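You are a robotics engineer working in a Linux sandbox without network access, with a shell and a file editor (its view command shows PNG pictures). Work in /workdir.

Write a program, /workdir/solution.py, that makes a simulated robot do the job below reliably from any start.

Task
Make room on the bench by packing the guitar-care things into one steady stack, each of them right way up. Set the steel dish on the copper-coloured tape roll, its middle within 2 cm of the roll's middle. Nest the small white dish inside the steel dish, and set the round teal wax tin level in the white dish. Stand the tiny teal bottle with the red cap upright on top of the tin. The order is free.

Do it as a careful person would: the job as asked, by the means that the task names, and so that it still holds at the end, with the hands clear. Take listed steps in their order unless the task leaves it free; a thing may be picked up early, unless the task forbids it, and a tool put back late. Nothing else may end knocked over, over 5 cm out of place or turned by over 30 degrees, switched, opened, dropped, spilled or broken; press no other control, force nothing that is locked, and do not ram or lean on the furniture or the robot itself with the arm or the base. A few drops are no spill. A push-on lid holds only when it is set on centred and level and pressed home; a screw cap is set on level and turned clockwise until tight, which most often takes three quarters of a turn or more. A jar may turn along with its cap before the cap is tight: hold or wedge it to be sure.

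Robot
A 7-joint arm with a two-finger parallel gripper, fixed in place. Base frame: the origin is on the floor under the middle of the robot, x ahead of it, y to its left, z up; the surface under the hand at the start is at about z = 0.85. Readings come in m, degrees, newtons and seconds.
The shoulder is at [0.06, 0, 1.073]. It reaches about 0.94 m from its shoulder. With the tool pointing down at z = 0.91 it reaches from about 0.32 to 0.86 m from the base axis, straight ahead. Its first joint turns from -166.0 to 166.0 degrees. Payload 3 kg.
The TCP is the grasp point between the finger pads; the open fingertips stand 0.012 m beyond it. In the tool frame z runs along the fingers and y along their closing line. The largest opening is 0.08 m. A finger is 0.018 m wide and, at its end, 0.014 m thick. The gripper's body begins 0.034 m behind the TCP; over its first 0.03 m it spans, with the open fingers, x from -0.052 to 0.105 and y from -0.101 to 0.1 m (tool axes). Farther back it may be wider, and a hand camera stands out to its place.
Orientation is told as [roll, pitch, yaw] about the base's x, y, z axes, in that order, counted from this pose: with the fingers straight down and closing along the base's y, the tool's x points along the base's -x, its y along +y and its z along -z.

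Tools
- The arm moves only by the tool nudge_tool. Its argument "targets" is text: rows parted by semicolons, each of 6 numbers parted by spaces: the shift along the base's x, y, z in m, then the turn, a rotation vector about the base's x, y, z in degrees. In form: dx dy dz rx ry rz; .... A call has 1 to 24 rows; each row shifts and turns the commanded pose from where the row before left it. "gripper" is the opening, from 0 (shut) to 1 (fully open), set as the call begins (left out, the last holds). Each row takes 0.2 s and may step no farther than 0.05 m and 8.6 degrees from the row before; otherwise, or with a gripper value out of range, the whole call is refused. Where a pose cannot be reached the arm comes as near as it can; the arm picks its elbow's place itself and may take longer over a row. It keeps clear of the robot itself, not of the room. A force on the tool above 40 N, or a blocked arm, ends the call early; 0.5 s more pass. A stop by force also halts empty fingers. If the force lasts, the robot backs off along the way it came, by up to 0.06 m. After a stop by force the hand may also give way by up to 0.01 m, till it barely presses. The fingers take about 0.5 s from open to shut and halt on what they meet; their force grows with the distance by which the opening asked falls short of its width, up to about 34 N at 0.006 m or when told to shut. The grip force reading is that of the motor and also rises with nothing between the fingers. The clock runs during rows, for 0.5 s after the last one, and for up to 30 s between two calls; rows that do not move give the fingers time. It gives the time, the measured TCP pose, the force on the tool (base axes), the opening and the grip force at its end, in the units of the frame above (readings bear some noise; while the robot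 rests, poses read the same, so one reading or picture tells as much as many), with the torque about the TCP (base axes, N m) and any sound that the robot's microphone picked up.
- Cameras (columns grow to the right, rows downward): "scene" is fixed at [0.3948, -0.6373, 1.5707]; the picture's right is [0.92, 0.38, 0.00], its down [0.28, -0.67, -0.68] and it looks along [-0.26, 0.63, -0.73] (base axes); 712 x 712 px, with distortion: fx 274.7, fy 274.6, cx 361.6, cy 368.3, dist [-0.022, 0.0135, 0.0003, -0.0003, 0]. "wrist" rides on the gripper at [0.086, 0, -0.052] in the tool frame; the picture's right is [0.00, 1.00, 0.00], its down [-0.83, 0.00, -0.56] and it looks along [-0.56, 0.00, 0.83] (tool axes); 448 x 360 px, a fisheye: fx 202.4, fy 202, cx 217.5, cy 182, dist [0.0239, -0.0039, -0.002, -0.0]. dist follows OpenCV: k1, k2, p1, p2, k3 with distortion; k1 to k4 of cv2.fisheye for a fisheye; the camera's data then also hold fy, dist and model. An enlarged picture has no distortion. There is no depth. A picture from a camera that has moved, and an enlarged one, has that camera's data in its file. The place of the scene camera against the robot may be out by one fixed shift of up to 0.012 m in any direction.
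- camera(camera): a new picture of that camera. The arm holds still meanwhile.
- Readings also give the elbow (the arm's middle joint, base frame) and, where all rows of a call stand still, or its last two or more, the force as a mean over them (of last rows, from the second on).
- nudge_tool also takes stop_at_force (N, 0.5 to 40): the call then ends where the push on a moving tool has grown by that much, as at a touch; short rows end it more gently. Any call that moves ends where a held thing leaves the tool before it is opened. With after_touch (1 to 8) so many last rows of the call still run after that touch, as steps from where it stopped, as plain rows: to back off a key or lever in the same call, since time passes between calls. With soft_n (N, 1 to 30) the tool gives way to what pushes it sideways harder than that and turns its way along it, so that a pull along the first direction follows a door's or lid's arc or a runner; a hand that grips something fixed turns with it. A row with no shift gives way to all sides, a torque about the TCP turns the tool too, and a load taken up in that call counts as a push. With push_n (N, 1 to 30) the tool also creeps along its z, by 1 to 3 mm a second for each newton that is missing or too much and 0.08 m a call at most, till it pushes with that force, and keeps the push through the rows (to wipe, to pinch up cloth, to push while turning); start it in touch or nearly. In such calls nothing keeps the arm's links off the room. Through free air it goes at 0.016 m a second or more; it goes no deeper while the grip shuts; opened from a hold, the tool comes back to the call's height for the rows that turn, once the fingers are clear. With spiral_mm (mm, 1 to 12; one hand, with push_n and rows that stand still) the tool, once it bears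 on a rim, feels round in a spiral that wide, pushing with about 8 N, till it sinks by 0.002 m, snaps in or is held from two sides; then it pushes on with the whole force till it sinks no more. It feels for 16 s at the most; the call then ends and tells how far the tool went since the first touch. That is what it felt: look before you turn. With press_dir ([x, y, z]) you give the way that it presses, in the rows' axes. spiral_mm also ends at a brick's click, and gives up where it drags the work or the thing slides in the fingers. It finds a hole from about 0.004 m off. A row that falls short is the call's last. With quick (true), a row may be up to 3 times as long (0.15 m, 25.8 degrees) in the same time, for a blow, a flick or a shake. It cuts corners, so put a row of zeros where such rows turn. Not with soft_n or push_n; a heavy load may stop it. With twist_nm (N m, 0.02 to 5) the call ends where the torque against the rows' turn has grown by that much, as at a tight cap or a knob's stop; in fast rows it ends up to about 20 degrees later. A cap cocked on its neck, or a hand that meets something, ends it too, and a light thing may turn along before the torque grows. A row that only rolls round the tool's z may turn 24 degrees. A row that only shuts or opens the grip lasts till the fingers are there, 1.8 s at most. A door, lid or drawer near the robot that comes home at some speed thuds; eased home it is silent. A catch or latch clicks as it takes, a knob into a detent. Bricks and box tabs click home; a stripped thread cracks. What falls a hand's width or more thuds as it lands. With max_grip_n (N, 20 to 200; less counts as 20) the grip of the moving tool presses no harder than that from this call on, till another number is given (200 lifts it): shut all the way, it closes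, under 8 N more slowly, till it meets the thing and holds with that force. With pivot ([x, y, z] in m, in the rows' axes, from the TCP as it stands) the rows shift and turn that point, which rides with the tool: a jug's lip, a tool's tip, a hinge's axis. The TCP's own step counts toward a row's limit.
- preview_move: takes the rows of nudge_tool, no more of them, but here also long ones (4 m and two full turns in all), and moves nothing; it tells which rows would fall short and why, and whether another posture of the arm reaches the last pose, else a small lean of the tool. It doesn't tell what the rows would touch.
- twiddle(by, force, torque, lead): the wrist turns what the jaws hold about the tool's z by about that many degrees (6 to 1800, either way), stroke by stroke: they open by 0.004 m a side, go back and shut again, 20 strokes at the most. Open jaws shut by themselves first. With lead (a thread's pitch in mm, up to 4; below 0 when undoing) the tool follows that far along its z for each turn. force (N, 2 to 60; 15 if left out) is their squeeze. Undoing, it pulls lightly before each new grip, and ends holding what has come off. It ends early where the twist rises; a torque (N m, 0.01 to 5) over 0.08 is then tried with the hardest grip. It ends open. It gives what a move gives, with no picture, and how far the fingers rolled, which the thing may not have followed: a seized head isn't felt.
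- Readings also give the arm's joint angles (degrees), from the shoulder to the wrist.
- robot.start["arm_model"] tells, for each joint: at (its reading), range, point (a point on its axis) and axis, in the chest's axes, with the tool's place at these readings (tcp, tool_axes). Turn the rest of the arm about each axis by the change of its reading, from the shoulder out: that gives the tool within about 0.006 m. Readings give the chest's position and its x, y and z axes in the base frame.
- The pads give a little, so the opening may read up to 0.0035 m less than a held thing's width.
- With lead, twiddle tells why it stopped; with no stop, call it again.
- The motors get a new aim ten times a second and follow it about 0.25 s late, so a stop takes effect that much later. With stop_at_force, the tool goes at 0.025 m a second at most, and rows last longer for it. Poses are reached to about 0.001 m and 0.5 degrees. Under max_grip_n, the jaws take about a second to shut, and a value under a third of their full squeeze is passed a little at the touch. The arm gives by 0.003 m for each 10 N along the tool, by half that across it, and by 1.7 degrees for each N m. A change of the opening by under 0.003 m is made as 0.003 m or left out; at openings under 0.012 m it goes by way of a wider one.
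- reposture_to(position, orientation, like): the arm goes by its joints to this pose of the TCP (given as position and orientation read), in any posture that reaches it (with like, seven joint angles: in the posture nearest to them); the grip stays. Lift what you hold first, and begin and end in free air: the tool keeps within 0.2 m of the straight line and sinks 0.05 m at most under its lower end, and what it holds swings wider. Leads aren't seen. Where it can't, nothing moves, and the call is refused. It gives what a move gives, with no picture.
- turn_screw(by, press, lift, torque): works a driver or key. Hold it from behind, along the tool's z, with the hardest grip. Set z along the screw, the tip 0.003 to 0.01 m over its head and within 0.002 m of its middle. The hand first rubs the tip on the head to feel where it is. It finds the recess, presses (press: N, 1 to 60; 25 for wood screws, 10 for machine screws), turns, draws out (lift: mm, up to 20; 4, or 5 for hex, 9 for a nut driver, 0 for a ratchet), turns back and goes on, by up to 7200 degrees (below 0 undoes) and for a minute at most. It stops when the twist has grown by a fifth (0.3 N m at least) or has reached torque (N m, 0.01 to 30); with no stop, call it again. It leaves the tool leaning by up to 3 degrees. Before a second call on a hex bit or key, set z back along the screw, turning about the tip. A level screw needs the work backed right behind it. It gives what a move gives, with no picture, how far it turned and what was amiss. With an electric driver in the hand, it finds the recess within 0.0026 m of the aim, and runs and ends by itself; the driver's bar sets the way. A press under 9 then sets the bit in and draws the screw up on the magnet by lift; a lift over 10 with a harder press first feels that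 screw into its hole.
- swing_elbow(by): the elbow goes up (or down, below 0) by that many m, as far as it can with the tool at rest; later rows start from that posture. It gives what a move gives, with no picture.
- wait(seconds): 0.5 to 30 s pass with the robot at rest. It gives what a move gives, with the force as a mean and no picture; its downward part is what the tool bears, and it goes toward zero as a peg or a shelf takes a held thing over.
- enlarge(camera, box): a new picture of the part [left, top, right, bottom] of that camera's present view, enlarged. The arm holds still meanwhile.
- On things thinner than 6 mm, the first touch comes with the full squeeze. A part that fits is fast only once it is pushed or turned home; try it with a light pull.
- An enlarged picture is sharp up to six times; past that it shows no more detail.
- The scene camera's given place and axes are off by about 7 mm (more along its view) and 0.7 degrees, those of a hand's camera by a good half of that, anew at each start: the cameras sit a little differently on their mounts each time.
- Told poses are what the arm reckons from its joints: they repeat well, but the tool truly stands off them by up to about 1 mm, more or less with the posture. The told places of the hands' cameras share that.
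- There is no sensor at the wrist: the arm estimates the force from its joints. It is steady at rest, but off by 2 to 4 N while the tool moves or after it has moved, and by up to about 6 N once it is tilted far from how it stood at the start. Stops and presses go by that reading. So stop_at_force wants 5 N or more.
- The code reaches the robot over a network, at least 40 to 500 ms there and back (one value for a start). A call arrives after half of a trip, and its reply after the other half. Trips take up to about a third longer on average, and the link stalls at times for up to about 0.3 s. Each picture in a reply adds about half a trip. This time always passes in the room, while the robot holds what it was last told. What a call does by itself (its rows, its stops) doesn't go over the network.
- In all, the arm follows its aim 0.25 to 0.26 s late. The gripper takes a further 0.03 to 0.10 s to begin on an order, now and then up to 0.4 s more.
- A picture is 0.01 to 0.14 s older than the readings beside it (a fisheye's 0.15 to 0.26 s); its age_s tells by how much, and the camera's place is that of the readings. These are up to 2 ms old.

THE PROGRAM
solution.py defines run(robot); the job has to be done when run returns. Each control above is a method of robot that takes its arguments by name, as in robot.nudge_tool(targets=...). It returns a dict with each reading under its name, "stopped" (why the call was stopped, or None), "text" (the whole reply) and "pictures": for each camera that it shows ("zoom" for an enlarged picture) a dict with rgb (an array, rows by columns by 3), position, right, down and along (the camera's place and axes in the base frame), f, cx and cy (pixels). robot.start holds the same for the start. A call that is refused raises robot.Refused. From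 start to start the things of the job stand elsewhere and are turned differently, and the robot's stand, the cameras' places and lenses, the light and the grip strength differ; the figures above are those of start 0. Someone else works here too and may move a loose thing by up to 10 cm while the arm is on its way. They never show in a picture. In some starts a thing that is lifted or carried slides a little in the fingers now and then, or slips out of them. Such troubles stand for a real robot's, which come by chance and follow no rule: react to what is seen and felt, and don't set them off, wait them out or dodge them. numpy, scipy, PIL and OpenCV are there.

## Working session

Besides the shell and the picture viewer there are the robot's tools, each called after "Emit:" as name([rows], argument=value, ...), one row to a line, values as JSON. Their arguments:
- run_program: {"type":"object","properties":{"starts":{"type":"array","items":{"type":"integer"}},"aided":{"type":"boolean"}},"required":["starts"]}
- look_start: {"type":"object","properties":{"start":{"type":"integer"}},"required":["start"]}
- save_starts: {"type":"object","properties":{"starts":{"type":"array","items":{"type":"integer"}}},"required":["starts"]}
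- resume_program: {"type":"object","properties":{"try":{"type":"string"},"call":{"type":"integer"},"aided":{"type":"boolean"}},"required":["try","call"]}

Start 0 reads:
clock: 0.0
position: [0.2714, 0.4893, 1.1489]
orientation: [0.0, 0.0, 0.0]
contact_force: [0.0, 0.0, 0.0]
wrist_torque: [0.0, 0.0, 0.0]
opening: 0.08
grip_force: 0.0
joint angles: [65.8, -5.0, 0.8, 112.9, 0.1, 72.2, 66.6]
elbow: [0.0808, 0.0501, 1.3951]
chest position: [-0.0001, 0.0001, 1.073]
chest axes: [[1.0, 0.0, 0.0], [0.0, 1.0, 0.0], [0.0, 0.0, 1.0]]
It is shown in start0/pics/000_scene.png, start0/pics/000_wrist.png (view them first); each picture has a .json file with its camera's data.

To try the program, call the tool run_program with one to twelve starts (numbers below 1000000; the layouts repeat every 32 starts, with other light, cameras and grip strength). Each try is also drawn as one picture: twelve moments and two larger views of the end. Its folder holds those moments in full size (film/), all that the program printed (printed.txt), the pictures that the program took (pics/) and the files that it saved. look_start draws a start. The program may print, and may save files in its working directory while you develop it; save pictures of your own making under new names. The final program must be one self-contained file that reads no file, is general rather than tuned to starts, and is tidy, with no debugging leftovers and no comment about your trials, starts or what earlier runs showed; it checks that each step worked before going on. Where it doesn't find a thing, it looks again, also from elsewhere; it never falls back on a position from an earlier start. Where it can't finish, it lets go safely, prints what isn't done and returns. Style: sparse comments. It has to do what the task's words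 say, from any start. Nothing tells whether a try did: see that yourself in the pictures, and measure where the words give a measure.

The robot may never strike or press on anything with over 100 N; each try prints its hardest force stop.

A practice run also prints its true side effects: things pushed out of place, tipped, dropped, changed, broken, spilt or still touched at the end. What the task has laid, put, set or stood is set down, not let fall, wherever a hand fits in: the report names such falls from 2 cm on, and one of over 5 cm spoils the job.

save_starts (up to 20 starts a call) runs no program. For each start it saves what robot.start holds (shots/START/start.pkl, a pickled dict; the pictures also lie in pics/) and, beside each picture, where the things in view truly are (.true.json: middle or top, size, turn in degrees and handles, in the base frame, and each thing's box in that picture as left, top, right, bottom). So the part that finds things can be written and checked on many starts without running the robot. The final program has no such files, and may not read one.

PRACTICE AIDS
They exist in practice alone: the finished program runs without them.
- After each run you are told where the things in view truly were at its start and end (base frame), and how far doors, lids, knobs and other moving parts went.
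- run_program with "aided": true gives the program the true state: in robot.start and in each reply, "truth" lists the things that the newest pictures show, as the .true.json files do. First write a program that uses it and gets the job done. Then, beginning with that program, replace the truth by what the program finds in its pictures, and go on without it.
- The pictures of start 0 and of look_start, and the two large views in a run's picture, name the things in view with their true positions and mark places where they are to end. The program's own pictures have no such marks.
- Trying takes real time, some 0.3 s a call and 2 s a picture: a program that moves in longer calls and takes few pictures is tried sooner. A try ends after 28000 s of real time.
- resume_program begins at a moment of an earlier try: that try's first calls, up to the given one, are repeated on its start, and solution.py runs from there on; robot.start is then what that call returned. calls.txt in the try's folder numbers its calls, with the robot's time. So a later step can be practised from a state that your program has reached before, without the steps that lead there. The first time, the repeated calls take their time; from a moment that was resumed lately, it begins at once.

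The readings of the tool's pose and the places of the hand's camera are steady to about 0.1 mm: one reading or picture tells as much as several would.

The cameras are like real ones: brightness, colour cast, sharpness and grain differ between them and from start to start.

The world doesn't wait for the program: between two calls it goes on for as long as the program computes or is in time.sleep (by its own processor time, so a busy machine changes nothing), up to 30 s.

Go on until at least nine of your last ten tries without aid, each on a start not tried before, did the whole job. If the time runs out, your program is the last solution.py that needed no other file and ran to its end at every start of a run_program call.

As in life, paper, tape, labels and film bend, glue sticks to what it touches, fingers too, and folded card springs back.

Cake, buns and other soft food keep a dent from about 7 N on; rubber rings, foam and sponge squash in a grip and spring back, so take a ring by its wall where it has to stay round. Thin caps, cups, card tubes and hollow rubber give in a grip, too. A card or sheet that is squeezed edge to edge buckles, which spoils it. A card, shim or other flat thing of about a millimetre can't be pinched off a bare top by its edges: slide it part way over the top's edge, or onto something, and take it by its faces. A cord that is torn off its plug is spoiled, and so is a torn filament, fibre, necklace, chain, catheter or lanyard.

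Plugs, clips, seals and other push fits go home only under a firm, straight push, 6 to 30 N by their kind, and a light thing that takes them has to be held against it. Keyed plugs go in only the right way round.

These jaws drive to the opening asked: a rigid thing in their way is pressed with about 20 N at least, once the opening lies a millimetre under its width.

```bash
cd /workdir; ls -laR . | head -50; cat start0/pics/*.json; nproc; free -g; python3 -V; pip list 2>/dev/null
```

```text
.:
total 16
drwxr-xr-x  4 agent agent 4096 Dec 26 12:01 .
drwxr-xr-x 22 root  root  4096 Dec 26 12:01 ..
drwxr-xr-x  2 agent agent 4096 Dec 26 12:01 pics
drwxr-xr-x  3 agent agent 4096 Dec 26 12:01 start0

./pics:
total 8
drwxr-xr-x 2 agent agent 4096 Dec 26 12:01 .
drwxr-xr-x 4 agent agent 4096 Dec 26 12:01 ..

./start0:
total 12
drwxr-xr-x 3 agent agent 4096 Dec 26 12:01 .
drwxr-xr-x 4 agent agent 4096 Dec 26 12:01 ..
drwxr-xr-x 2 agent agent 4096 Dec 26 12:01 pics

./start0/pics:
total 952
drwxr-xr-x 2 agent agent   4096 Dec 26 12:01 .
drwxr-xr-x 3 agent agent   4096 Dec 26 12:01 ..
-rw-r--r-- 1 agent agent    276 Jan  1  1970 000_scene.json
-rw-r--r-- 1 agent agent 691243 Jan  1  1970 000_scene.png
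-rw-r--r-- 1 agent agent    268 Jan  1  1970 000_wrist.json
-rw-r--r-- 1 agent agent 262237 Jan  1  1970 000_wrist.png
{"position": [0.3948, -0.6373, 1.5707], "right": [0.9244, 0.3814, 0.0], "down": [0.2784, -0.6747, -0.6836], "along": [-0.2607, 0.6319, -0.7299], "f": 274.7, "cx": 361.6, "cy": 368.3, "fy": 274.6, "dist": [-0.022, 0.0135, 0.0003, -0.0003, 0], "model": "radial", "age_s": 0.035}{"position": [0.1859, 0.4897, 1.2013], "right": [-0.0011, 1.0, -0.001], "down": [0.8272, 0.0015, 0.562], "along": [0.562, -0.0002, -0.8272], "f": 202.4, "cx": 217.5, "cy": 182.0, "fy": 202.0, "dist": [0.0239, -0.0039, -0.002, -0.0], "model": "fisheye", "age_s": 0.234}2
               total        used        free      shared  buff/cache   available
Mem:               3           0           3           0           0           3
Swap:              0           0           0
Python 3.13.15
```

View /workdir/start0/pics/000_scene.png

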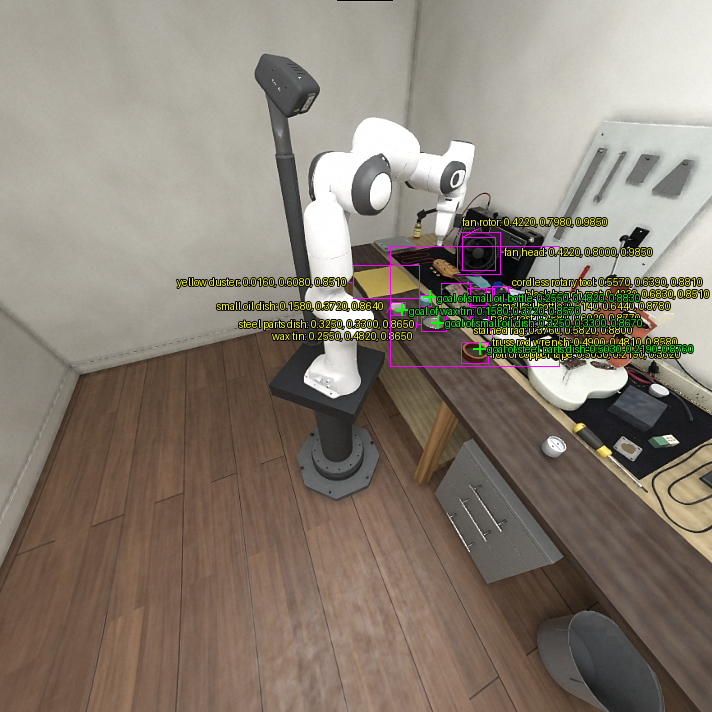

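View /workdir/start0/pics/000_wrist.png

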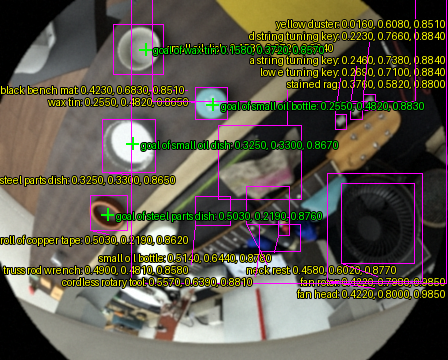

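Emit:
save_starts(starts=[0,1,2,3,4,5,6,7,8,9,10,11,12,13,14,15])

```text
shots/0: start.pkl, pics/000_scene.true.json, pics/000_wrist.true.json
shots/1: start.pkl, pics/000_scene.true.json, pics/000_wrist.true.json
shots/2: start.pkl, pics/000_scene.true.json, pics/000_wrist.true.json
shots/3: start.pkl, pics/000_scene.true.json, pics/000_wrist.true.json
shots/4: start.pkl, pics/000_scene.true.json, pics/000_wrist.true.json
shots/5: start.pkl, pics/000_scene.true.json, pics/000_wrist.true.json
shots/6: start.pkl, pics/000_scene.true.json, pics/000_wrist.true.json
shots/7: start.pkl, pics/000_scene.true.json, pics/000_wrist.true.json
shots/8: start.pkl, pics/000_scene.true.json, pics/000_wrist.true.json
shots/9: start.pkl, pics/000_scene.true.json, pics/000_wrist.true.json
shots/10: start.pkl, pics/000_scene.true.json, pics/000_wrist.true.json
shots/11: start.pkl, pics/000_scene.true.json, pics/000_wrist.true.json
shots/12: start.pkl, pics/000_scene.true.json, pics/000_wrist.true.json
shots/13: start.pkl, pics/000_scene.true.json, pics/000_wrist.true.json
shots/14: start.pkl, pics/000_scene.true.json, pics/000_wrist.true.json
shots/15: start.pkl, pics/000_scene.true.json, pics/000_wrist.true.json
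```

Emit:
save_starts(starts=[16,17,18,19,20,21,22,23,24,25,26,27,28,29,30,31])

```text
shots/16: start.pkl, pics/000_scene.true.json, pics/000_wrist.true.json
shots/17: start.pkl, pics/000_scene.true.json, pics/000_wrist.true.json
shots/18: start.pkl, pics/000_scene.true.json, pics/000_wrist.true.json
shots/19: start.pkl, pics/000_scene.true.json, pics/000_wrist.true.json
shots/20: start.pkl, pics/000_scene.true.json, pics/000_wrist.true.json
shots/21: start.pkl, pics/000_scene.true.json, pics/000_wrist.true.json
shots/22: start.pkl, pics/000_scene.true.json, pics/000_wrist.true.json
shots/23: start.pkl, pics/000_scene.true.json, pics/000_wrist.true.json
shots/24: start.pkl, pics/000_scene.true.json, pics/000_wrist.true.json
shots/25: start.pkl, pics/000_scene.true.json, pics/000_wrist.true.json
shots/26: start.pkl, pics/000_scene.true.json, pics/000_wrist.true.json
shots/27: start.pkl, pics/000_scene.true.json, pics/000_wrist.true.json
shots/28: start.pkl, pics/000_scene.true.json, pics/000_wrist.true.json
shots/29: start.pkl, pics/000_scene.true.json, pics/000_wrist.true.json
shots/30: start.pkl, pics/000_scene.true.json, pics/000_wrist.true.json
shots/31: start.pkl, pics/000_scene.true.json, pics/000_wrist.true.json
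```

```bash
cd /workdir; ls -R shots/0; cat shots/0/pics/000_wrist.true.json; echo; cat shots/0/pics/000_scene.true.json; python3 -c "
import pickle,numpy as np
s=pickle.load(open('shots/0/start.pkl','rb'))
for k,v in s.items():
    if k=='pictures':
        for c,p in v.items():
            print(c,{a:(b if a!='rgb' else b.shape) for a,b in p.items()})
    else: print(k,repr(v))
import cv2,scipy,PIL;print(cv2.__version__,scipy.__version__,np.__version__)
"; python3 -c "import matplotlib; print(matplotlib.__version__)"; python3 -c "import sklearn"; python3 -c "import torch"; which gcc
```

```text
shots/0:
pics
start.pkl

shots/0/pics:
000_scene.json
000_scene.png
000_scene.true.json
000_wrist.json
000_wrist.png
000_wrist.true.json
{"time_s": 0.0, "things": [{"name": "steel parts dish", "centre": [0.325, 0.33, 0.865], "size": [0.1, 0.098, 0.03], "yaw": -64.0, "tilt": 0, "foot_top_z": [0.85, 0.88], "box": [102, 119, 155, 172]}, {"name": "roll of copper tape", "centre": [0.503, 0.219, 0.862], "size": [0.09, 0.09, 0.025], "yaw": -23.0, "tilt": 0, "foot_top_z": [0.85, 0.875], "box": [90, 195, 127, 230]}, {"name": "small oil dish", "centre": [0.158, 0.372, 0.864], "size": [0.068, 0.066, 0.029], "yaw": -134.0, "tilt": 0, "foot_top_z": [0.85, 0.879], "box": [113, 24, 163, 74]}, {"name": "wax tin", "centre": [0.255, 0.482, 0.865], "size": [0.048, 0.048, 0.03], "yaw": 23.0, "tilt": 0, "foot_top_z": [0.85, 0.88], "box": [195, 87, 227, 119]}, {"name": "small oil bottle", "centre": [0.514, 0.644, 0.878], "size": [0.023, 0.023, 0.046], "yaw": -45.0, "tilt": 0, "foot_top_z": [0.855, 0.901], "box": [278, 217, 289, 235]}, {"name": "stained rag", "centre": [0.376, 0.582, 0.88], "corners": [[0.369, 0.661, 0.853], [0.299, 0.635, 0.854], [0.397, 0.49, 0.855], [0.455, 0.535, 0.857]], "top_z":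 0.908, "own_corners": [[0.299, 0.635, 0.854], [0.397, 0.49, 0.855], [0.455, 0.535, 0.857], [0.369, 0.661, 0.853]], "lies_open": 0.71, "box": [218, 125, 301, 199]}, {"name": "low e tuning key", "centre": [0.269, 0.71, 0.884], "handles": [[0.269, 0.71, 0.884]], "moves": "turns", "axis": [-0.71, -0.71, 0.0], "pivot": [0.284, 0.725, 0.884], "now": 0.0, "shut_open": [0.0, 360.0], "box": [335, 114, 346, 129]}, {"name": "neck rest", "centre": [0.458, 0.602, 0.877], "size": [0.089, 0.109, 0.049], "yaw": -45.0, "tilt": 0, "foot_top_z": [0.853, 0.901], "box": [246, 186, 289, 224]}, {"name": "a string tuning key", "centre": [0.246, 0.738, 0.884], "handles": [[0.246, 0.738, 0.884]], "moves": "turns", "axis": [-0.71, -0.71, 0.0], "pivot": [0.261, 0.753, 0.884], "now": 0.0, "shut_open": [0.0, 360.0], "box": [350, 103, 362, 119]}, {"name": "truss rod wrench", "centre": [0.49, 0.481, 0.858], "size": [0.103, 0.032, 0.008], "yaw": -45.0, "tilt": 0, "foot_top_z": [0.854, 0.862], "box": [195, 196, 230, 225]}, {"name": "fan rotor", "centre": [0.422, 0.798, 0.985], "moves": "turns", "axis": [0.0, -0.9, 0.43], "pivot": [0.422, 0.777, 0.995], "now": -0.0, "shut_open": [0.0, 360.0], "box": [341, 183, 414, 263]}, {"name": "fan head", "centre": [0.422, 0.8, 0.985], "moves": "turns", "axis": [1.0, 0.0, 0.0], "pivot": [0.422, 0.8, 0.984], "now": 0.0, "shut_open": [-20.0, 20.0], "box": [327, 173, 422, 281]}, {"name": "d string tuning key", "centre": [0.223, 0.766, 0.884], "handles": [[0.223, 0.766, 0.884]], "moves": "turns", "axis": [-0.71, -0.71, 0.0], "pivot": [0.238, 0.781, 0.884], "now": 0.0, "shut_open": [0.0, 360.0], "box": [363, 94, 375, 110]}, {"name": "black bench mat", "centre": [0.423, 0.683, 0.851], "size": [0.972, 0.351, 0.003], "yaw": -45.0, "tilt": 0, "foot_top_z": [0.85, 0.853], "box":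 [131, -44, 446, 283]}, {"name": "yellow duster", "centre": [0.016, 0.608, 0.851], "corners": [[0.198, 0.604, 0.851], [0.016, 0.791, 0.851], [-0.175, 0.61, 0.851], [0.007, 0.423, 0.851]], "top_z": 0.852, "own_corners": [[-0.175, 0.61, 0.851], [0.007, 0.423, 0.851], [0.198, 0.604, 0.851], [0.016, 0.791, 0.851]], "lies_open": 1.0, "box": [152, -49, 415, 101]}, {"name": "cordless rotary tool", "centre": [0.557, 0.639, 0.881], "size": [0.033, 0.033, 0.114], "yaw": 151.0, "tilt": 80, "foot_top_z": [0.855, 0.908], "box": [259, 224, 300, 251]}]}
{"time_s": 0.0, "things": [{"name": "steel parts dish", "centre": [0.325, 0.33, 0.865], "size": [0.1, 0.098, 0.03], "yaw": -64.0, "tilt": 0, "foot_top_z": [0.85, 0.88], "box": [421, 313, 446, 331]}, {"name": "roll of copper tape", "centre": [0.503, 0.219, 0.862], "size": [0.09, 0.09, 0.025], "yaw": -23.0, "tilt": 0, "foot_top_z": [0.85, 0.875], "box": [461, 342, 488, 363]}, {"name": "small oil dish", "centre": [0.158, 0.372, 0.864], "size": [0.068, 0.066, 0.029], "yaw": -134.0, "tilt": 0, "foot_top_z": [0.85, 0.879], "box": [390, 302, 405, 315]}, {"name": "wax tin", "centre": [0.255, 0.482, 0.865], "size": [0.048, 0.048, 0.03], "yaw": 23.0, "tilt": 0, "foot_top_z": [0.85, 0.88], "box": [419, 295, 431, 306]}, {"name": "small oil bottle", "centre": [0.514, 0.644, 0.878], "size": [0.023, 0.023, 0.046], "yaw": -45.0, "tilt": 0, "foot_top_z": [0.855, 0.901], "box": [486, 288, 494, 294]}, {"name": "stained rag", "centre": [0.376, 0.582, 0.88], "corners": [[0.369, 0.661, 0.853], [0.299, 0.635, 0.854], [0.397, 0.49, 0.855], [0.455, 0.535, 0.857]], "top_z": 0.908, "own_corners": [[0.299, 0.635, 0.854], [0.397, 0.49, 0.855], [0.455, 0.535, 0.857], [0.369, 0.661, 0.853]], "lies_open": 0.71, "box": [441, 283, 470, 309]}, {"name": "low e tuning key",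 "centre": [0.269, 0.71, 0.884], "handles": [[0.269, 0.71, 0.884]], "moves": "turns", "axis": [-0.71, -0.71, 0.0], "pivot": [0.284, 0.725, 0.884], "now": 0.0, "shut_open": [0.0, 360.0]}, {"name": "neck rest", "centre": [0.458, 0.602, 0.877], "size": [0.089, 0.109, 0.049], "yaw": -45.0, "tilt": 0, "foot_top_z": [0.853, 0.901], "box": [467, 288, 486, 305]}, {"name": "a string tuning key", "centre": [0.246, 0.738, 0.884], "handles": [[0.246, 0.738, 0.884]], "moves": "turns", "axis": [-0.71, -0.71, 0.0], "pivot": [0.261, 0.753, 0.884], "now": 0.0, "shut_open": [0.0, 360.0]}, {"name": "truss rod wrench", "centre": [0.49, 0.481, 0.858], "size": [0.103, 0.032, 0.008], "yaw": -45.0, "tilt": 0, "foot_top_z": [0.854, 0.862], "box": [470, 307, 488, 321]}, {"name": "fan rotor", "centre": [0.422, 0.798, 0.985], "moves": "turns", "axis": [0.0, -0.9, 0.43], "pivot": [0.422, 0.777, 0.995], "now": -0.0, "shut_open": [0.0, 360.0], "box": [462, 237, 495, 270]}, {"name": "fan head", "centre": [0.422, 0.8, 0.985], "moves": "turns", "axis": [1.0, 0.0, 0.0], "pivot": [0.422, 0.8, 0.984], "now": 0.0, "shut_open": [-20.0, 20.0], "box": [457, 232, 500, 274]}, {"name": "d string tuning key", "centre": [0.223, 0.766, 0.884], "handles": [[0.223, 0.766, 0.884]], "moves": "turns", "axis": [-0.71, -0.71, 0.0], "pivot": [0.238, 0.781, 0.884], "now": 0.0, "shut_open": [0.0, 360.0]}, {"name": "black bench mat", "centre": [0.423, 0.683, 0.851], "size": [0.972, 0.351, 0.003], "yaw": -45.0, "tilt": 0, "foot_top_z": [0.85, 0.853], "box": [390, 246, 559, 366]}, {"name": "yellow duster", "centre": [0.016, 0.608, 0.851], "corners": [[0.198, 0.604, 0.851], [0.016, 0.791, 0.851], [-0.175, 0.61, 0.851], [0.007, 0.423, 0.851]], "top_z": 0.852, "own_corners": [[-0.175, 0.61, 0.851], [0.007, 0.423, 0.851], [0.198, 0.604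, 0.851], [0.016, 0.791, 0.851]], "lies_open": 1.0, "box": [353, 265, 419, 298]}, {"name": "cordless rotary tool", "centre": [0.557, 0.639, 0.881], "size": [0.033, 0.033, 0.114], "yaw": 151.0, "tilt": 80, "foot_top_z": [0.855, 0.908], "box": [492, 286, 508, 299]}]}stopped None
text 'clock: 0.0\nposition: [0.2714, 0.4893, 1.1489]\norientation: [0.0, 0.0, 0.0]\ncontact_force: [0.0, 0.0, 0.0]\nwrist_torque: [0.0, 0.0, 0.0]\nopening: 0.08\ngrip_force: 0.0\njoint angles: [65.8, -5.0, 0.8, 112.9, 0.1, 72.2, 66.6]\nelbow: [0.0808, 0.0501, 1.3951]\nchest position: [-0.0001, 0.0001, 1.073]\nchest axes: [[1.0, 0.0, 0.0], [0.0, 1.0, 0.0], [0.0, 0.0, 1.0]]'
clock 0.0
position [0.2714, 0.4893, 1.1489]
orientation [0.0, 0.0, 0.0]
contact_force [0.0, 0.0, 0.0]
wrist_torque [0.0, 0.0, 0.0]
opening 0.08
grip_force 0.0
joint angles [65.8, -5.0, 0.8, 112.9, 0.1, 72.2, 66.6]
elbow [0.0808, 0.0501, 1.3951]
chest position [-0.0001, 0.0001, 1.073]
chest axes [[1.0, 0.0, 0.0], [0.0, 1.0, 0.0], [0.0, 0.0, 1.0]]
scene {'position': array([ 0.3948, -0.6373,  1.5707]), 'right': array([0.9244, 0.3814, 0.    ]), 'down': array([ 0.2784, -0.6747, -0.6836]), 'along': array([-0.2607,  0.6319, -0.7299]), 'f': 274.7, 'cx': 361.6, 'cy': 368.3, 'fy': 274.6, 'dist': array([-0.022 ,  0.0135,  0.0003, -0.0003,  0.    ]), 'model': 'radial', 'age_s': 0.035, 'rgb': (712, 712, 3)}
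wrist {'position': array([0.1859, 0.4897, 1.2013]), 'right': array([-0.0011,  1.    , -0.001 ]), 'down': array([0.8272, 0.0015, 0.562 ]), 'along': array([ 5.620e-01, -2.000e-04, -8.272e-01]), 'f': 202.4, 'cx': 217.5, 'cy': 182.0, 'fy': 202.0, 'dist': array([ 0.0239, -0.0039, -0.002 , -0.    ]), 'model': 'fisheye', 'age_s': 0.234, 'rgb': (360, 448, 3)}
arm_model {'at': [65.76, -5.03, 0.85, 112.86, 0.07, 72.21, 66.58], 'range': [[-164.0, 164.0], [-99.0, 99.0], [-164.0, 164.0], [6.0, 174.0], [-164.0, 164.0], [-33.0, 179.0], [-209.0, 119.0]], 'point': [[0.06, 0.0, 0.0], [0.06, 0.0, 0.0], [0.0486, -0.0252, 0.3148], [0.0813, 0.0502, 0.322], [0.2365, 0.4088, 0.283], [0.2365, 0.4088, 0.283], [0.2715, 0.4895, 0.1759]], 'axis': [[0.0, 0.0, 1.0], [-0.9118, 0.4106, 0.0], [-0.036, -0.0799, 0.9962], [-0.9178, 0.3972, -0.0013], [0.3784, 0.8735, -0.3062], [-0.9176, 0.3975, -0.0001], [-0.0002, -0.0007, -1.0]], 'slides': [False, False, False, False, False, False, False], 'tcp': [0.2715, 0.4894, 0.0759], 'tool_axes': [[-1.0, 0.0001, 0.0002], [0.0001, 1.0, -0.0007], [-0.0002, -0.0007, -1.0]]}
4.12.0 1.16.1 2.3.5Traceback (most recent call last):
  File "<string>", line 1, in <module>
    import matplotlib; print(matplotlib.__version__)
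    ^^^^^^^^^^^^^^^^^
ModuleNotFoundError: No module named 'matplotlib'
Traceback (most recent call last):
  File "<string>", line 1, in <module>
    import sklearn
ModuleNotFoundError: No module named 'sklearn'
Traceback (most recent call last):
  File "<string>", line 1, in <module>
    import torch
ModuleNotFoundError: No module named 'torch'
which: no gcc in (/usr/local/sbin:/usr/local/bin:/usr/sbin:/usr/bin:/sbin:/bin)
```

```bash
cd /workdir; python3 -c "
import pickle,json,numpy as np
names=['roll of copper tape','steel parts dish','small oil dish','wax tin','small oil bottle']
alln=set()
for i in range(32):
    s=pickle.load(open(f'shots/{i}/start.pkl','rb'))
    T={}
    for c in ['scene','wrist']:
        for t in json.load(open(f'shots/{i}/pics/000_{c}.true.json'))['things']:
            T[t['name']]=t; alln.add(t['name'])
    print(i,s['position'],s['orientation'],s['chest position'],np.round(s['pictures']['scene']['position'],2), 'mat', T.get('black bench mat',{}).get('centre'),T.get('black bench mat',{}).get('yaw'))
    for n in names:
        t=T.get(n)
        print('     ',n,t and (t['centre'],t['size'],t['foot_top_z'],t['tilt']))
print(alln)
"
```

```text
0 [0.2714, 0.4893, 1.1489] [0.0, 0.0, 0.0] [-0.0001, 0.0001, 1.073] [ 0.39 -0.64  1.57] mat [0.423, 0.683, 0.851] -45.0
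      roll of copper tape ([0.503, 0.219, 0.862], [0.09, 0.09, 0.025], [0.85, 0.875], 0)
      steel parts dish ([0.325, 0.33, 0.865], [0.1, 0.098, 0.03], [0.85, 0.88], 0)
      small oil dish ([0.158, 0.372, 0.864], [0.068, 0.066, 0.029], [0.85, 0.879], 0)
      wax tin ([0.255, 0.482, 0.865], [0.048, 0.048, 0.03], [0.85, 0.88], 0)
      small oil bottle ([0.514, 0.644, 0.878], [0.023, 0.023, 0.046], [0.855, 0.901], 0)
1 [0.3771, 0.1155, 1.1984] [-0.1, 0.1, 0.1] [-0.0, 0.0003, 1.0729] [ 0.41 -0.64  1.57] mat None None
      roll of copper tape ([0.415, -0.445, 0.862], [0.09, 0.09, 0.025], [0.85, 0.875], 0)
      steel parts dish ([0.383, -0.105, 0.865], [0.1, 0.098, 0.03], [0.85, 0.88], 0)
      small oil dish ([0.52, 0.032, 0.864], [0.068, 0.066, 0.029], [0.85, 0.879], 0)
      wax tin ([0.543, -0.152, 0.865], [0.048, 0.048, 0.03], [0.85, 0.88], 0)
      small oil bottle ([0.819, 0.142, 0.878], [0.023, 0.023, 0.046], [0.855, 0.901], 0)
2 [0.542, 0.02, 1.1547] [0.0, 0.1, 0.0] [-0.0002, -0.0, 1.073] [0.41 0.64 1.41] mat None None
      roll of copper tape ([0.792, -0.049, 0.862], [0.09, 0.09, 0.025], [0.85, 0.875], 0)
      steel parts dish ([0.617, 0.104, 0.865], [0.1, 0.098, 0.03], [0.85, 0.88], 0)
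      small oil dish ([0.476, 0.217, 0.864], [0.068, 0.066, 0.029], [0.85, 0.879], 0)
      wax tin ([0.438, 0.104, 0.865], [0.048, 0.048, 0.03], [0.85, 0.88], 0)
      small oil bottle ([0.655, 0.573, 0.878], [0.023, 0.023, 0.046], [0.855, 0.901], 0)
3 [0.0326, 0.5443, 1.1027] [0.0, 0.0, 0.0] [0.0001, 0.0001, 1.0729] [0.22 0.64 1.41] mat None None
      roll of copper tape ([0.527, -0.008, 0.862], [0.09, 0.09, 0.025], [0.85, 0.875], 0)
      steel parts dish ([0.344, 0.149, 0.865], [0.1, 0.098, 0.03], [0.85, 0.88], 0)
      small oil dish ([0.286, 0.39, 0.864], [0.068, 0.066, 0.029], [0.85, 0.879], 0)
      wax tin ([0.19, 0.502, 0.865], [0.048, 0.048, 0.03], [0.85, 0.88], 0)
      small oil bottle ([0.479, 0.609, 0.878], [0.023, 0.023, 0.046], [0.855, 0.901], 0)
4 [0.3607, 0.1629, 1.1154] [0.0, 0.0, -0.1] [-0.0, -0.0001, 1.0731] [0.06 0.5  1.57] mat None None
      roll of copper tape ([0.411, 0.138, 0.862], [0.09, 0.09, 0.025], [0.85, 0.875], 0)
      steel parts dish ([0.361, 0.272, 0.865], [0.1, 0.098, 0.03], [0.85, 0.88], 0)
      small oil dish ([0.274, 0.421, 0.864], [0.068, 0.066, 0.029], [0.85, 0.879], 0)
      wax tin ([0.151, 0.438, 0.865], [0.048, 0.048, 0.03], [0.85, 0.88], 0)
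      small oil bottle ([0.514, 0.644, 0.878], [0.023, 0.023, 0.046], [0.855, 0.901], 0)
5 [0.2535, 0.3676, 1.1755] [0.0, 0.0, 0.1] [-0.0002, 0.0, 1.073] [0.39 0.64 1.41] mat None None
      roll of copper tape ([0.578, 0.433, 0.862], [0.09, 0.09, 0.025], [0.85, 0.875], 0)
      steel parts dish ([0.339, 0.481, 0.865], [0.1, 0.098, 0.03], [0.85, 0.88], 0)
      small oil dish ([0.382, 0.338, 0.864], [0.068, 0.066, 0.029], [0.85, 0.879], 0)
      wax tin ([0.272, 0.344, 0.865], [0.048, 0.048, 0.03], [0.85, 0.88], 0)
      small oil bottle ([0.208, 0.819, 0.878], [0.023, 0.023, 0.046], [0.855, 0.901], 0)
6 [-0.0346, 0.4837, 1.1249] [0.0, -0.1, 0.0] [-0.0001, -0.0, 1.073] [0.4  0.65 1.57] mat [0.116, 0.783, 0.851] 0.0
      roll of copper tape ([0.667, 0.413, 0.862], [0.09, 0.09, 0.025], [0.85, 0.875], 0)
      steel parts dish ([0.378, 0.509, 0.865], [0.1, 0.098, 0.03], [0.85, 0.88], 0)
      small oil dish ([0.237, 0.354, 0.864], [0.068, 0.066, 0.029], [0.85, 0.879], 0)
      wax tin ([0.073, 0.438, 0.865], [0.048, 0.048, 0.03], [0.85, 0.88], 0)
      small oil bottle ([0.208, 0.819, 0.878], [0.023, 0.023, 0.046], [0.855, 0.901], 0)
7 [0.3619, 0.2118, 1.1563] [0.1, 0.0, 0.0] [0.0001, -0.0001, 1.073] [0.06 0.64 1.41] mat None None
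      roll of copper tape ([0.541, 0.004, 0.862], [0.09, 0.09, 0.025], [0.85, 0.875], 0)
      steel parts dish ([0.315, 0.245, 0.865], [0.1, 0.098, 0.03], [0.85, 0.88], 0)
      small oil dish ([0.167, 0.442, 0.864], [0.068, 0.066, 0.029], [0.85, 0.879], 0)
      wax tin ([0.046, 0.474, 0.865], [0.048, 0.048, 0.03], [0.85, 0.88], 0)
      small oil bottle ([0.443, 0.715, 0.878], [0.023, 0.023, 0.046], [0.855, 0.901], 0)
8 [0.4173, -0.0064, 1.1721] [0.0, 0.0, 0.0] [0.0001, -0.0, 1.073] [0.06 0.63 1.42] mat None None
      roll of copper tape ([0.505, -0.08, 0.862], [0.09, 0.09, 0.025], [0.85, 0.875], 0)
      steel parts dish ([0.359, -0.123, 0.865], [0.1, 0.098, 0.03], [0.85, 0.88], 0)
      small oil dish ([0.503, 0.178, 0.864], [0.068, 0.066, 0.029], [0.85, 0.879], 0)
      wax tin ([0.357, 0.158, 0.865], [0.048, 0.048, 0.03], [0.85, 0.88], 0)
      small oil bottle ([0.819, 0.142, 0.878], [0.023, 0.023, 0.046], [0.855, 0.901], 0)
9 [0.0212, 0.4171, 1.1482] [0.0, 0.0, 0.0] [0.0, -0.0002, 1.073] [0.4  0.64 1.41] mat None None
      roll of copper tape ([0.712, 0.425, 0.862], [0.09, 0.09, 0.025], [0.85, 0.875], 0)
      steel parts dish ([0.432, 0.386, 0.865], [0.1, 0.098, 0.03], [0.85, 0.88], 0)
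      small oil dish ([0.164, 0.357, 0.864], [0.068, 0.066, 0.029], [0.85, 0.879], 0)
      wax tin ([0.247, 0.334, 0.865], [0.048, 0.048, 0.03], [0.85, 0.88], 0)
      small oil bottle ([0.108, 0.819, 0.878], [0.023, 0.023, 0.046], [0.855, 0.901], 0)
10 [0.2644, 0.4933, 1.163] [0.0, 0.0, 0.0] [-0.0002, 0.0002, 1.073] [0.39 0.64 1.41] mat [0.388, 0.648, 0.851] -45.0
      roll of copper tape ([0.542, -0.072, 0.862], [0.09, 0.09, 0.025], [0.85, 0.875], 0)
      steel parts dish ([0.42, 0.023, 0.865], [0.1, 0.098, 0.03], [0.85, 0.88], 0)
      small oil dish ([0.376, 0.27, 0.864], [0.068, 0.066, 0.029], [0.85, 0.879], 0)
      wax tin ([0.328, 0.165, 0.865], [0.048, 0.048, 0.03], [0.85, 0.88], 0)
      small oil bottle ([0.479, 0.609, 0.878], [0.023, 0.023, 0.046], [0.855, 0.901], 0)
11 [0.4189, -0.0118, 1.0943] [0.0, 0.1, 0.0] [-0.0001, 0.0, 1.073] [ 0.06 -0.49  1.42] mat None None
      roll of copper tape ([0.58, -0.02, 0.862], [0.09, 0.09, 0.025], [0.85, 0.875], 0)
      steel parts dish ([0.474, 0.107, 0.865], [0.1, 0.098, 0.03], [0.85, 0.88], 0)
      small oil dish ([0.243, 0.306, 0.864], [0.068, 0.066, 0.029], [0.85, 0.879], 0)
      wax tin ([0.353, 0.367, 0.865], [0.048, 0.048, 0.03], [0.85, 0.88], 0)
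      small oil bottle None
12 [0.3833, 0.1765, 1.1159] [0.0, 0.0, 0.0] [-0.0, 0.0001, 1.0729] [0.06 0.64 1.41] mat None None
      roll of copper tape ([0.536, 0.061, 0.862], [0.09, 0.09, 0.025], [0.85, 0.875], 0)
      steel parts dish ([0.369, 0.225, 0.865], [0.1, 0.098, 0.03], [0.85, 0.88], 0)
      small oil dish ([0.273, 0.365, 0.864], [0.068, 0.066, 0.029], [0.85, 0.879], 0)
      wax tin ([0.134, 0.52, 0.865], [0.048, 0.048, 0.03], [0.85, 0.88], 0)
      small oil bottle ([0.479, 0.68, 0.878], [0.023, 0.023, 0.046], [0.855, 0.901], 0)
13 [-0.0557, 0.4919, 1.1512] [0.0, 0.0, 0.1] [0.0001, -0.0001, 1.0732] [0.4  0.65 1.57] mat None None
      roll of copper tape ([0.632, 0.383, 0.862], [0.09, 0.09, 0.025], [0.85, 0.875], 0)
      steel parts dish ([0.374, 0.304, 0.865], [0.1, 0.098, 0.03], [0.85, 0.88], 0)
      small oil dish ([0.091, 0.37, 0.864], [0.068, 0.066, 0.029], [0.85, 0.879], 0)
      wax tin ([0.224, 0.42, 0.865], [0.048, 0.048, 0.03], [0.85, 0.88], 0)
      small oil bottle ([0.158, 0.769, 0.878], [0.023, 0.023, 0.046], [0.855, 0.901], 0)
14 [0.4056, 0.1359, 1.1438] [0.2, 0.1, 0.0] [0.0001, 0.0, 1.0731] [0.06 0.64 1.41] mat None None
      roll of copper tape ([0.53, 0.029, 0.862], [0.09, 0.09, 0.025], [0.85, 0.875], 0)
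      steel parts dish ([0.356, 0.291, 0.865], [0.1, 0.098, 0.03], [0.85, 0.88], 0)
      small oil dish ([0.049, 0.475, 0.864], [0.068, 0.066, 0.029], [0.85, 0.879], 0)
      wax tin ([0.167, 0.52, 0.865], [0.048, 0.048, 0.03], [0.85, 0.88], 0)
      small oil bottle ([0.408, 0.68, 0.878], [0.023, 0.023, 0.046], [0.855, 0.901], 0)
15 [0.2719, 0.4896, 1.1518] [0.0, 0.0, 0.0] [0.0, -0.0001, 1.0731] [ 0.4  -0.63  1.57] mat None None
      roll of copper tape ([0.604, 0.421, 0.862], [0.09, 0.09, 0.025], [0.85, 0.875], 0)
      steel parts dish ([0.27, 0.451, 0.865], [0.1, 0.098, 0.03], [0.85, 0.88], 0)
      small oil dish ([0.006, 0.53, 0.864], [0.068, 0.066, 0.029], [0.85, 0.879], 0)
      wax tin ([0.07, 0.413, 0.865], [0.048, 0.048, 0.03], [0.85, 0.88], 0)
      small oil bottle ([0.058, 0.869, 0.878], [0.023, 0.023, 0.046], [0.855, 0.901], 0)
16 [0.3152, 0.3837, 1.1658] [0.0, 0.0, 0.0] [0.0, 0.0001, 1.0729] [0.4  0.64 1.41] mat None None
      roll of copper tape ([0.716, 0.345, 0.862], [0.09, 0.09, 0.025], [0.85, 0.875], 0)
      steel parts dish ([0.554, 0.371, 0.865], [0.1, 0.098, 0.03], [0.85, 0.88], 0)
      small oil dish ([0.218, 0.32, 0.864], [0.068, 0.066, 0.029], [0.85, 0.879], 0)
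      wax tin ([0.204, 0.419, 0.865], [0.048, 0.048, 0.03], [0.85, 0.88], 0)
      small oil bottle ([0.258, 0.769, 0.878], [0.023, 0.023, 0.046], [0.855, 0.901], 0)
17 [0.3593, 0.343, 1.133] [0.0, 0.0, 0.0] [0.0001, -0.0001, 1.073] [0.05 0.64 1.41] mat None None
      roll of copper tape ([0.597, 0.329, 0.862], [0.09, 0.09, 0.025], [0.85, 0.875], 0)
      steel parts dish ([0.41, 0.357, 0.865], [0.1, 0.098, 0.03], [0.85, 0.88], 0)
      small oil dish ([0.136, 0.294, 0.864], [0.068, 0.066, 0.029], [0.85, 0.879], 0)
      wax tin ([0.269, 0.282, 0.865], [0.048, 0.048, 0.03], [0.85, 0.88], 0)
      small oil bottle ([0.158, 0.769, 0.878], [0.023, 0.023, 0.046], [0.855, 0.901], 0)
18 [0.2521, 0.3909, 1.1836] [0.0, 0.0, 0.0] [-0.0, -0.0, 1.073] [0.4  0.64 1.41] mat None None
      roll of copper tape ([0.523, 0.012, 0.862], [0.09, 0.09, 0.025], [0.85, 0.875], 0)
      steel parts dish ([0.297, 0.276, 0.865], [0.1, 0.098, 0.03], [0.85, 0.88], 0)
      small oil dish ([0.08, 0.388, 0.864], [0.068, 0.066, 0.029], [0.85, 0.879], 0)
      wax tin ([0.14, 0.528, 0.865], [0.048, 0.048, 0.03], [0.85, 0.88], 0)
      small oil bottle ([0.408, 0.68, 0.878], [0.023, 0.023, 0.046], [0.855, 0.901], 0)
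19 [0.5055, 0.2066, 1.1398] [0.0, 0.1, 0.0] [-0.0, 0.0, 1.0731] [0.22 0.5  1.57] mat None None
      roll of copper tape ([0.693, 0.413, 0.862], [0.09, 0.09, 0.025], [0.85, 0.875], 0)
      steel parts dish ([0.553, 0.505, 0.865], [0.1, 0.098, 0.03], [0.85, 0.88], 0)
      small oil dish ([0.242, 0.35, 0.864], [0.068, 0.066, 0.029], [0.85, 0.879], 0)
      wax tin ([0.094, 0.496, 0.865], [0.048, 0.048, 0.03], [0.85, 0.88], 0)
      small oil bottle ([0.108, 0.819, 0.878], [0.023, 0.023, 0.046], [0.855, 0.901], 0)
20 [0.2563, -0.3836, 1.1793] [-0.1, 0.1, 0.1] [0.0, 0.0, 1.0729] [ 0.4  -0.64  1.41] mat None None
      roll of copper tape ([0.113, -0.362, 0.862], [0.09, 0.09, 0.025], [0.85, 0.875], 0)
      steel parts dish ([0.218, -0.212, 0.865], [0.1, 0.098, 0.03], [0.85, 0.88], 0)
      small oil dish ([0.374, -0.279, 0.864], [0.068, 0.066, 0.029], [0.85, 0.879], 0)
      wax tin ([0.35, -0.124, 0.865], [0.048, 0.048, 0.03], [0.85, 0.88], 0)
      small oil bottle ([0.644, -0.443, 0.878], [0.023, 0.023, 0.046], [0.855, 0.901], 0)
21 [0.4888, 0.1921, 1.1476] [0.0, 0.0, 0.0] [-0.0002, 0.0, 1.0729] [0.4  0.64 1.57] mat None None
      roll of copper tape ([0.589, 0.435, 0.862], [0.09, 0.09, 0.025], [0.85, 0.875], 0)
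      steel parts dish ([0.361, 0.361, 0.865], [0.1, 0.098, 0.03], [0.85, 0.88], 0)
      small oil dish ([0.102, 0.386, 0.864], [0.068, 0.066, 0.029], [0.85, 0.879], 0)
      wax tin ([0.188, 0.45, 0.865], [0.048, 0.048, 0.03], [0.85, 0.88], 0)
      small oil bottle ([0.158, 0.769, 0.878], [0.023, 0.023, 0.046], [0.855, 0.901], 0)
22 [0.5319, 0.0886, 1.1799] [0.0, 0.0, 0.1] [-0.0002, 0.0001, 1.0731] [0.06 0.64 1.41] mat None None
      roll of copper tape ([0.416, 0.171, 0.862], [0.09, 0.09, 0.025], [0.85, 0.875], 0)
      steel parts dish ([0.357, 0.311, 0.865], [0.1, 0.098, 0.03], [0.85, 0.88], 0)
      small oil dish ([0.239, 0.48, 0.864], [0.068, 0.066, 0.029], [0.85, 0.879], 0)
      wax tin ([0.105, 0.371, 0.865], [0.048, 0.048, 0.03], [0.85, 0.88], 0)
      small oil bottle ([0.478, 0.68, 0.878], [0.023, 0.023, 0.046], [0.855, 0.901], 0)
23 [0.3119, 0.4358, 1.1781] [0.0, 0.1, 0.0] [0.0, -0.0001, 1.073] [0.06 0.5  1.41] mat [0.388, 0.719, 0.851] -45.0
      roll of copper tape ([0.6, 0.03, 0.862], [0.09, 0.09, 0.025], [0.85, 0.875], 0)
      steel parts dish ([0.293, 0.255, 0.865], [0.1, 0.098, 0.03], [0.85, 0.88], 0)
      small oil dish ([0.132, 0.49, 0.864], [0.068, 0.066, 0.029], [0.85, 0.879], 0)
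      wax tin ([0.253, 0.409, 0.865], [0.048, 0.048, 0.03], [0.85, 0.88], 0)
      small oil bottle ([0.479, 0.68, 0.878], [0.023, 0.023, 0.046], [0.855, 0.901], 0)
24 [0.07, 0.4619, 1.119] [0.0, 0.0, 0.0] [-0.0, 0.0001, 1.0731] [0.4  0.65 1.57] mat None None
      roll of copper tape ([0.766, 0.303, 0.862], [0.09, 0.09, 0.025], [0.85, 0.875], 0)
      steel parts dish ([0.597, 0.403, 0.865], [0.1, 0.098, 0.03], [0.85, 0.88], 0)
      small oil dish ([0.312, 0.462, 0.864], [0.068, 0.066, 0.029], [0.85, 0.879], 0)
      wax tin ([0.357, 0.347, 0.865], [0.048, 0.048, 0.03], [0.85, 0.88], 0)
      small oil bottle ([0.258, 0.769, 0.878], [0.023, 0.023, 0.046], [0.855, 0.901], 0)
25 [0.111, 0.4123, 1.0992] [0.0, 0.0, 0.0] [-0.0, -0.0001, 1.0728] [0.4  0.64 1.57] mat [0.388, 0.648, 0.851] -45.0
      roll of copper tape ([0.486, 0.128, 0.862], [0.09, 0.09, 0.025], [0.85, 0.875], 0)
      steel parts dish ([0.323, 0.193, 0.865], [0.1, 0.098, 0.03], [0.85, 0.88], 0)
      small oil dish ([0.084, 0.336, 0.864], [0.068, 0.066, 0.029], [0.85, 0.879], 0)
      wax tin ([0.247, 0.361, 0.865], [0.048, 0.048, 0.03], [0.85, 0.88], 0)
      small oil bottle ([0.479, 0.609, 0.878], [0.023, 0.023, 0.046], [0.855, 0.901], 0)
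26 [0.2663, 0.4058, 1.1874] [0.0, 0.1, -0.1] [0.0001, -0.0, 1.0729] [0.4  0.64 1.41] mat [0.352, 0.683, 0.851] -45.0
      roll of copper tape ([0.515, 0.005, 0.862], [0.09, 0.09, 0.025], [0.85, 0.875], 0)
      steel parts dish ([0.304, 0.201, 0.865], [0.1, 0.098, 0.03], [0.85, 0.88], 0)
      small oil dish ([0.123, 0.298, 0.864], [0.068, 0.066, 0.029], [0.85, 0.879], 0)
      wax tin ([0.193, 0.398, 0.865], [0.048, 0.048, 0.03], [0.85, 0.88], 0)
      small oil bottle ([0.443, 0.644, 0.878], [0.023, 0.023, 0.046], [0.855, 0.901], 0)
27 [0.0413, 0.4849, 1.1677] [0.0, 0.0, 0.0] [-0.0002, -0.0, 1.073] [0.39 0.64 1.57] mat None None
      roll of copper tape ([0.527, 0.05, 0.862], [0.09, 0.09, 0.025], [0.85, 0.875], 0)
      steel parts dish ([0.325, 0.19, 0.865], [0.1, 0.098, 0.03], [0.85, 0.88], 0)
      small oil dish ([0.216, 0.462, 0.864], [0.068, 0.066, 0.029], [0.85, 0.879], 0)
      wax tin ([0.219, 0.269, 0.865], [0.048, 0.048, 0.03], [0.85, 0.88], 0)
      small oil bottle ([0.443, 0.715, 0.878], [0.023, 0.023, 0.046], [0.855, 0.901], 0)
28 [0.4682, 0.2118, 1.1008] [0.0, 0.1, -0.1] [-0.0, 0.0, 1.073] [0.06 0.65 1.57] mat None None
      roll of copper tape ([0.493, 0.112, 0.862], [0.09, 0.09, 0.025], [0.85, 0.875], 0)
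      steel parts dish ([0.438, 0.288, 0.865], [0.1, 0.098, 0.03], [0.85, 0.88], 0)
      small oil dish ([0.24, 0.44, 0.864], [0.068, 0.066, 0.029], [0.85, 0.879], 0)
      wax tin ([0.208, 0.529, 0.865], [0.048, 0.048, 0.03], [0.85, 0.88], 0)
      small oil bottle ([0.479, 0.68, 0.878], [0.023, 0.023, 0.046], [0.855, 0.901], 0)
29 [0.2958, -0.2317, 1.1934] [-0.1, 0.0, 0.1] [0.0002, 0.0, 1.0729] [0.4  0.49 1.41] mat None None
      roll of copper tape ([0.275, -0.368, 0.862], [0.09, 0.09, 0.025], [0.85, 0.875], 0)
      steel parts dish ([0.394, -0.174, 0.865], [0.1, 0.098, 0.03], [0.85, 0.88], 0)
      small oil dish ([0.318, 0.168, 0.864], [0.068, 0.066, 0.029], [0.85, 0.879], 0)
      wax tin ([0.407, 0.181, 0.865], [0.048, 0.048, 0.03], [0.85, 0.88], 0)
      small oil bottle ([0.719, 0.142, 0.878], [0.023, 0.023, 0.046], [0.855, 0.901], 0)
30 [0.3984, 0.0986, 1.1907] [0.1, 0.1, 0.1] [0.0001, 0.0001, 1.073] [0.23 0.49 1.41] mat None None
      roll of copper tape ([0.545, -0.081, 0.862], [0.09, 0.09, 0.025], [0.85, 0.875], 0)
      steel parts dish ([0.458, 0.113, 0.865], [0.1, 0.098, 0.03], [0.85, 0.88], 0)
      small oil dish ([0.385, 0.249, 0.864], [0.068, 0.066, 0.029], [0.85, 0.879], 0)
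      wax tin ([0.309, 0.285, 0.865], [0.048, 0.048, 0.03], [0.85, 0.88], 0)
      small oil bottle ([0.443, 0.644, 0.878], [0.023, 0.023, 0.046], [0.855, 0.901], 0)
31 [0.5014, 0.1717, 1.1995] [0.0, -0.1, 0.0] [-0.0001, -0.0001, 1.0729] [0.06 0.65 1.57] mat None None
      roll of copper tape ([0.479, 0.088, 0.862], [0.09, 0.09, 0.025], [0.85, 0.875], 0)
      steel parts dish ([0.335, 0.276, 0.865], [0.1, 0.098, 0.03], [0.85, 0.88], 0)
      small oil dish ([0.28, 0.412, 0.864], [0.068, 0.066, 0.029], [0.85, 0.879], 0)
      wax tin ([0.051, 0.513, 0.865], [0.048, 0.048, 0.03], [0.85, 0.88], 0)
      small oil bottle ([0.443, 0.715, 0.878], [0.023, 0.023, 0.046], [0.855, 0.901], 0)
{'neck screw', 'g string tuning key', 'd string end', 'roll of copper tape', 'fan head', 'yellow duster', 'b string end', 'small oil bottle', 'guitar lead plug, guitar end', 'electric guitar', 'low e string end', 'black key case', 'rotary tool switch', 'white plug adapter', 'd string tuning key', 'a string tuning key', 'white wire offcut', 'bass knob', 'low e tuning key', 'a string end', 'long blue microfibre cloth', 'b string tuning key', 'truss rod wrench', 'felt polishing wheel', 'shim packet', 'neck rest', 'small oil dish', 'steel parts dish', 'fan rotor', 'grey ruled work mat', 'cordless rotary tool', 'loaded pickguard', 'stained rag', 'black bench mat', 'g string end', 'high e tuning key', 'wax tin'}
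```

```bash
cd /workdir; mkdir -p v; python3 -c "
import cv2,numpy as np
for k in range(2):
    ims=[cv2.imread(f'shots/{i}/pics/000_wrist.png') for i in range(16*k,16*k+16)]
    for j,im in enumerate(ims): cv2.putText(im,str(16*k+j),(5,20),0,0.7,(0,255,255),2)
    cv2.imwrite(f'v/w{k}.png',np.vstack([np.hstack(ims[4*r:4*r+4]) for r in range(4)]))
ims=[cv2.imread(f'shots/{i}/pics/000_scene.png') for i in range(6)]
cv2.imwrite(f'v/s0.png',np.vstack([np.hstack(ims[3*r:3*r+3]) for r in range(2)]))
"
```

```text
(no output)
```

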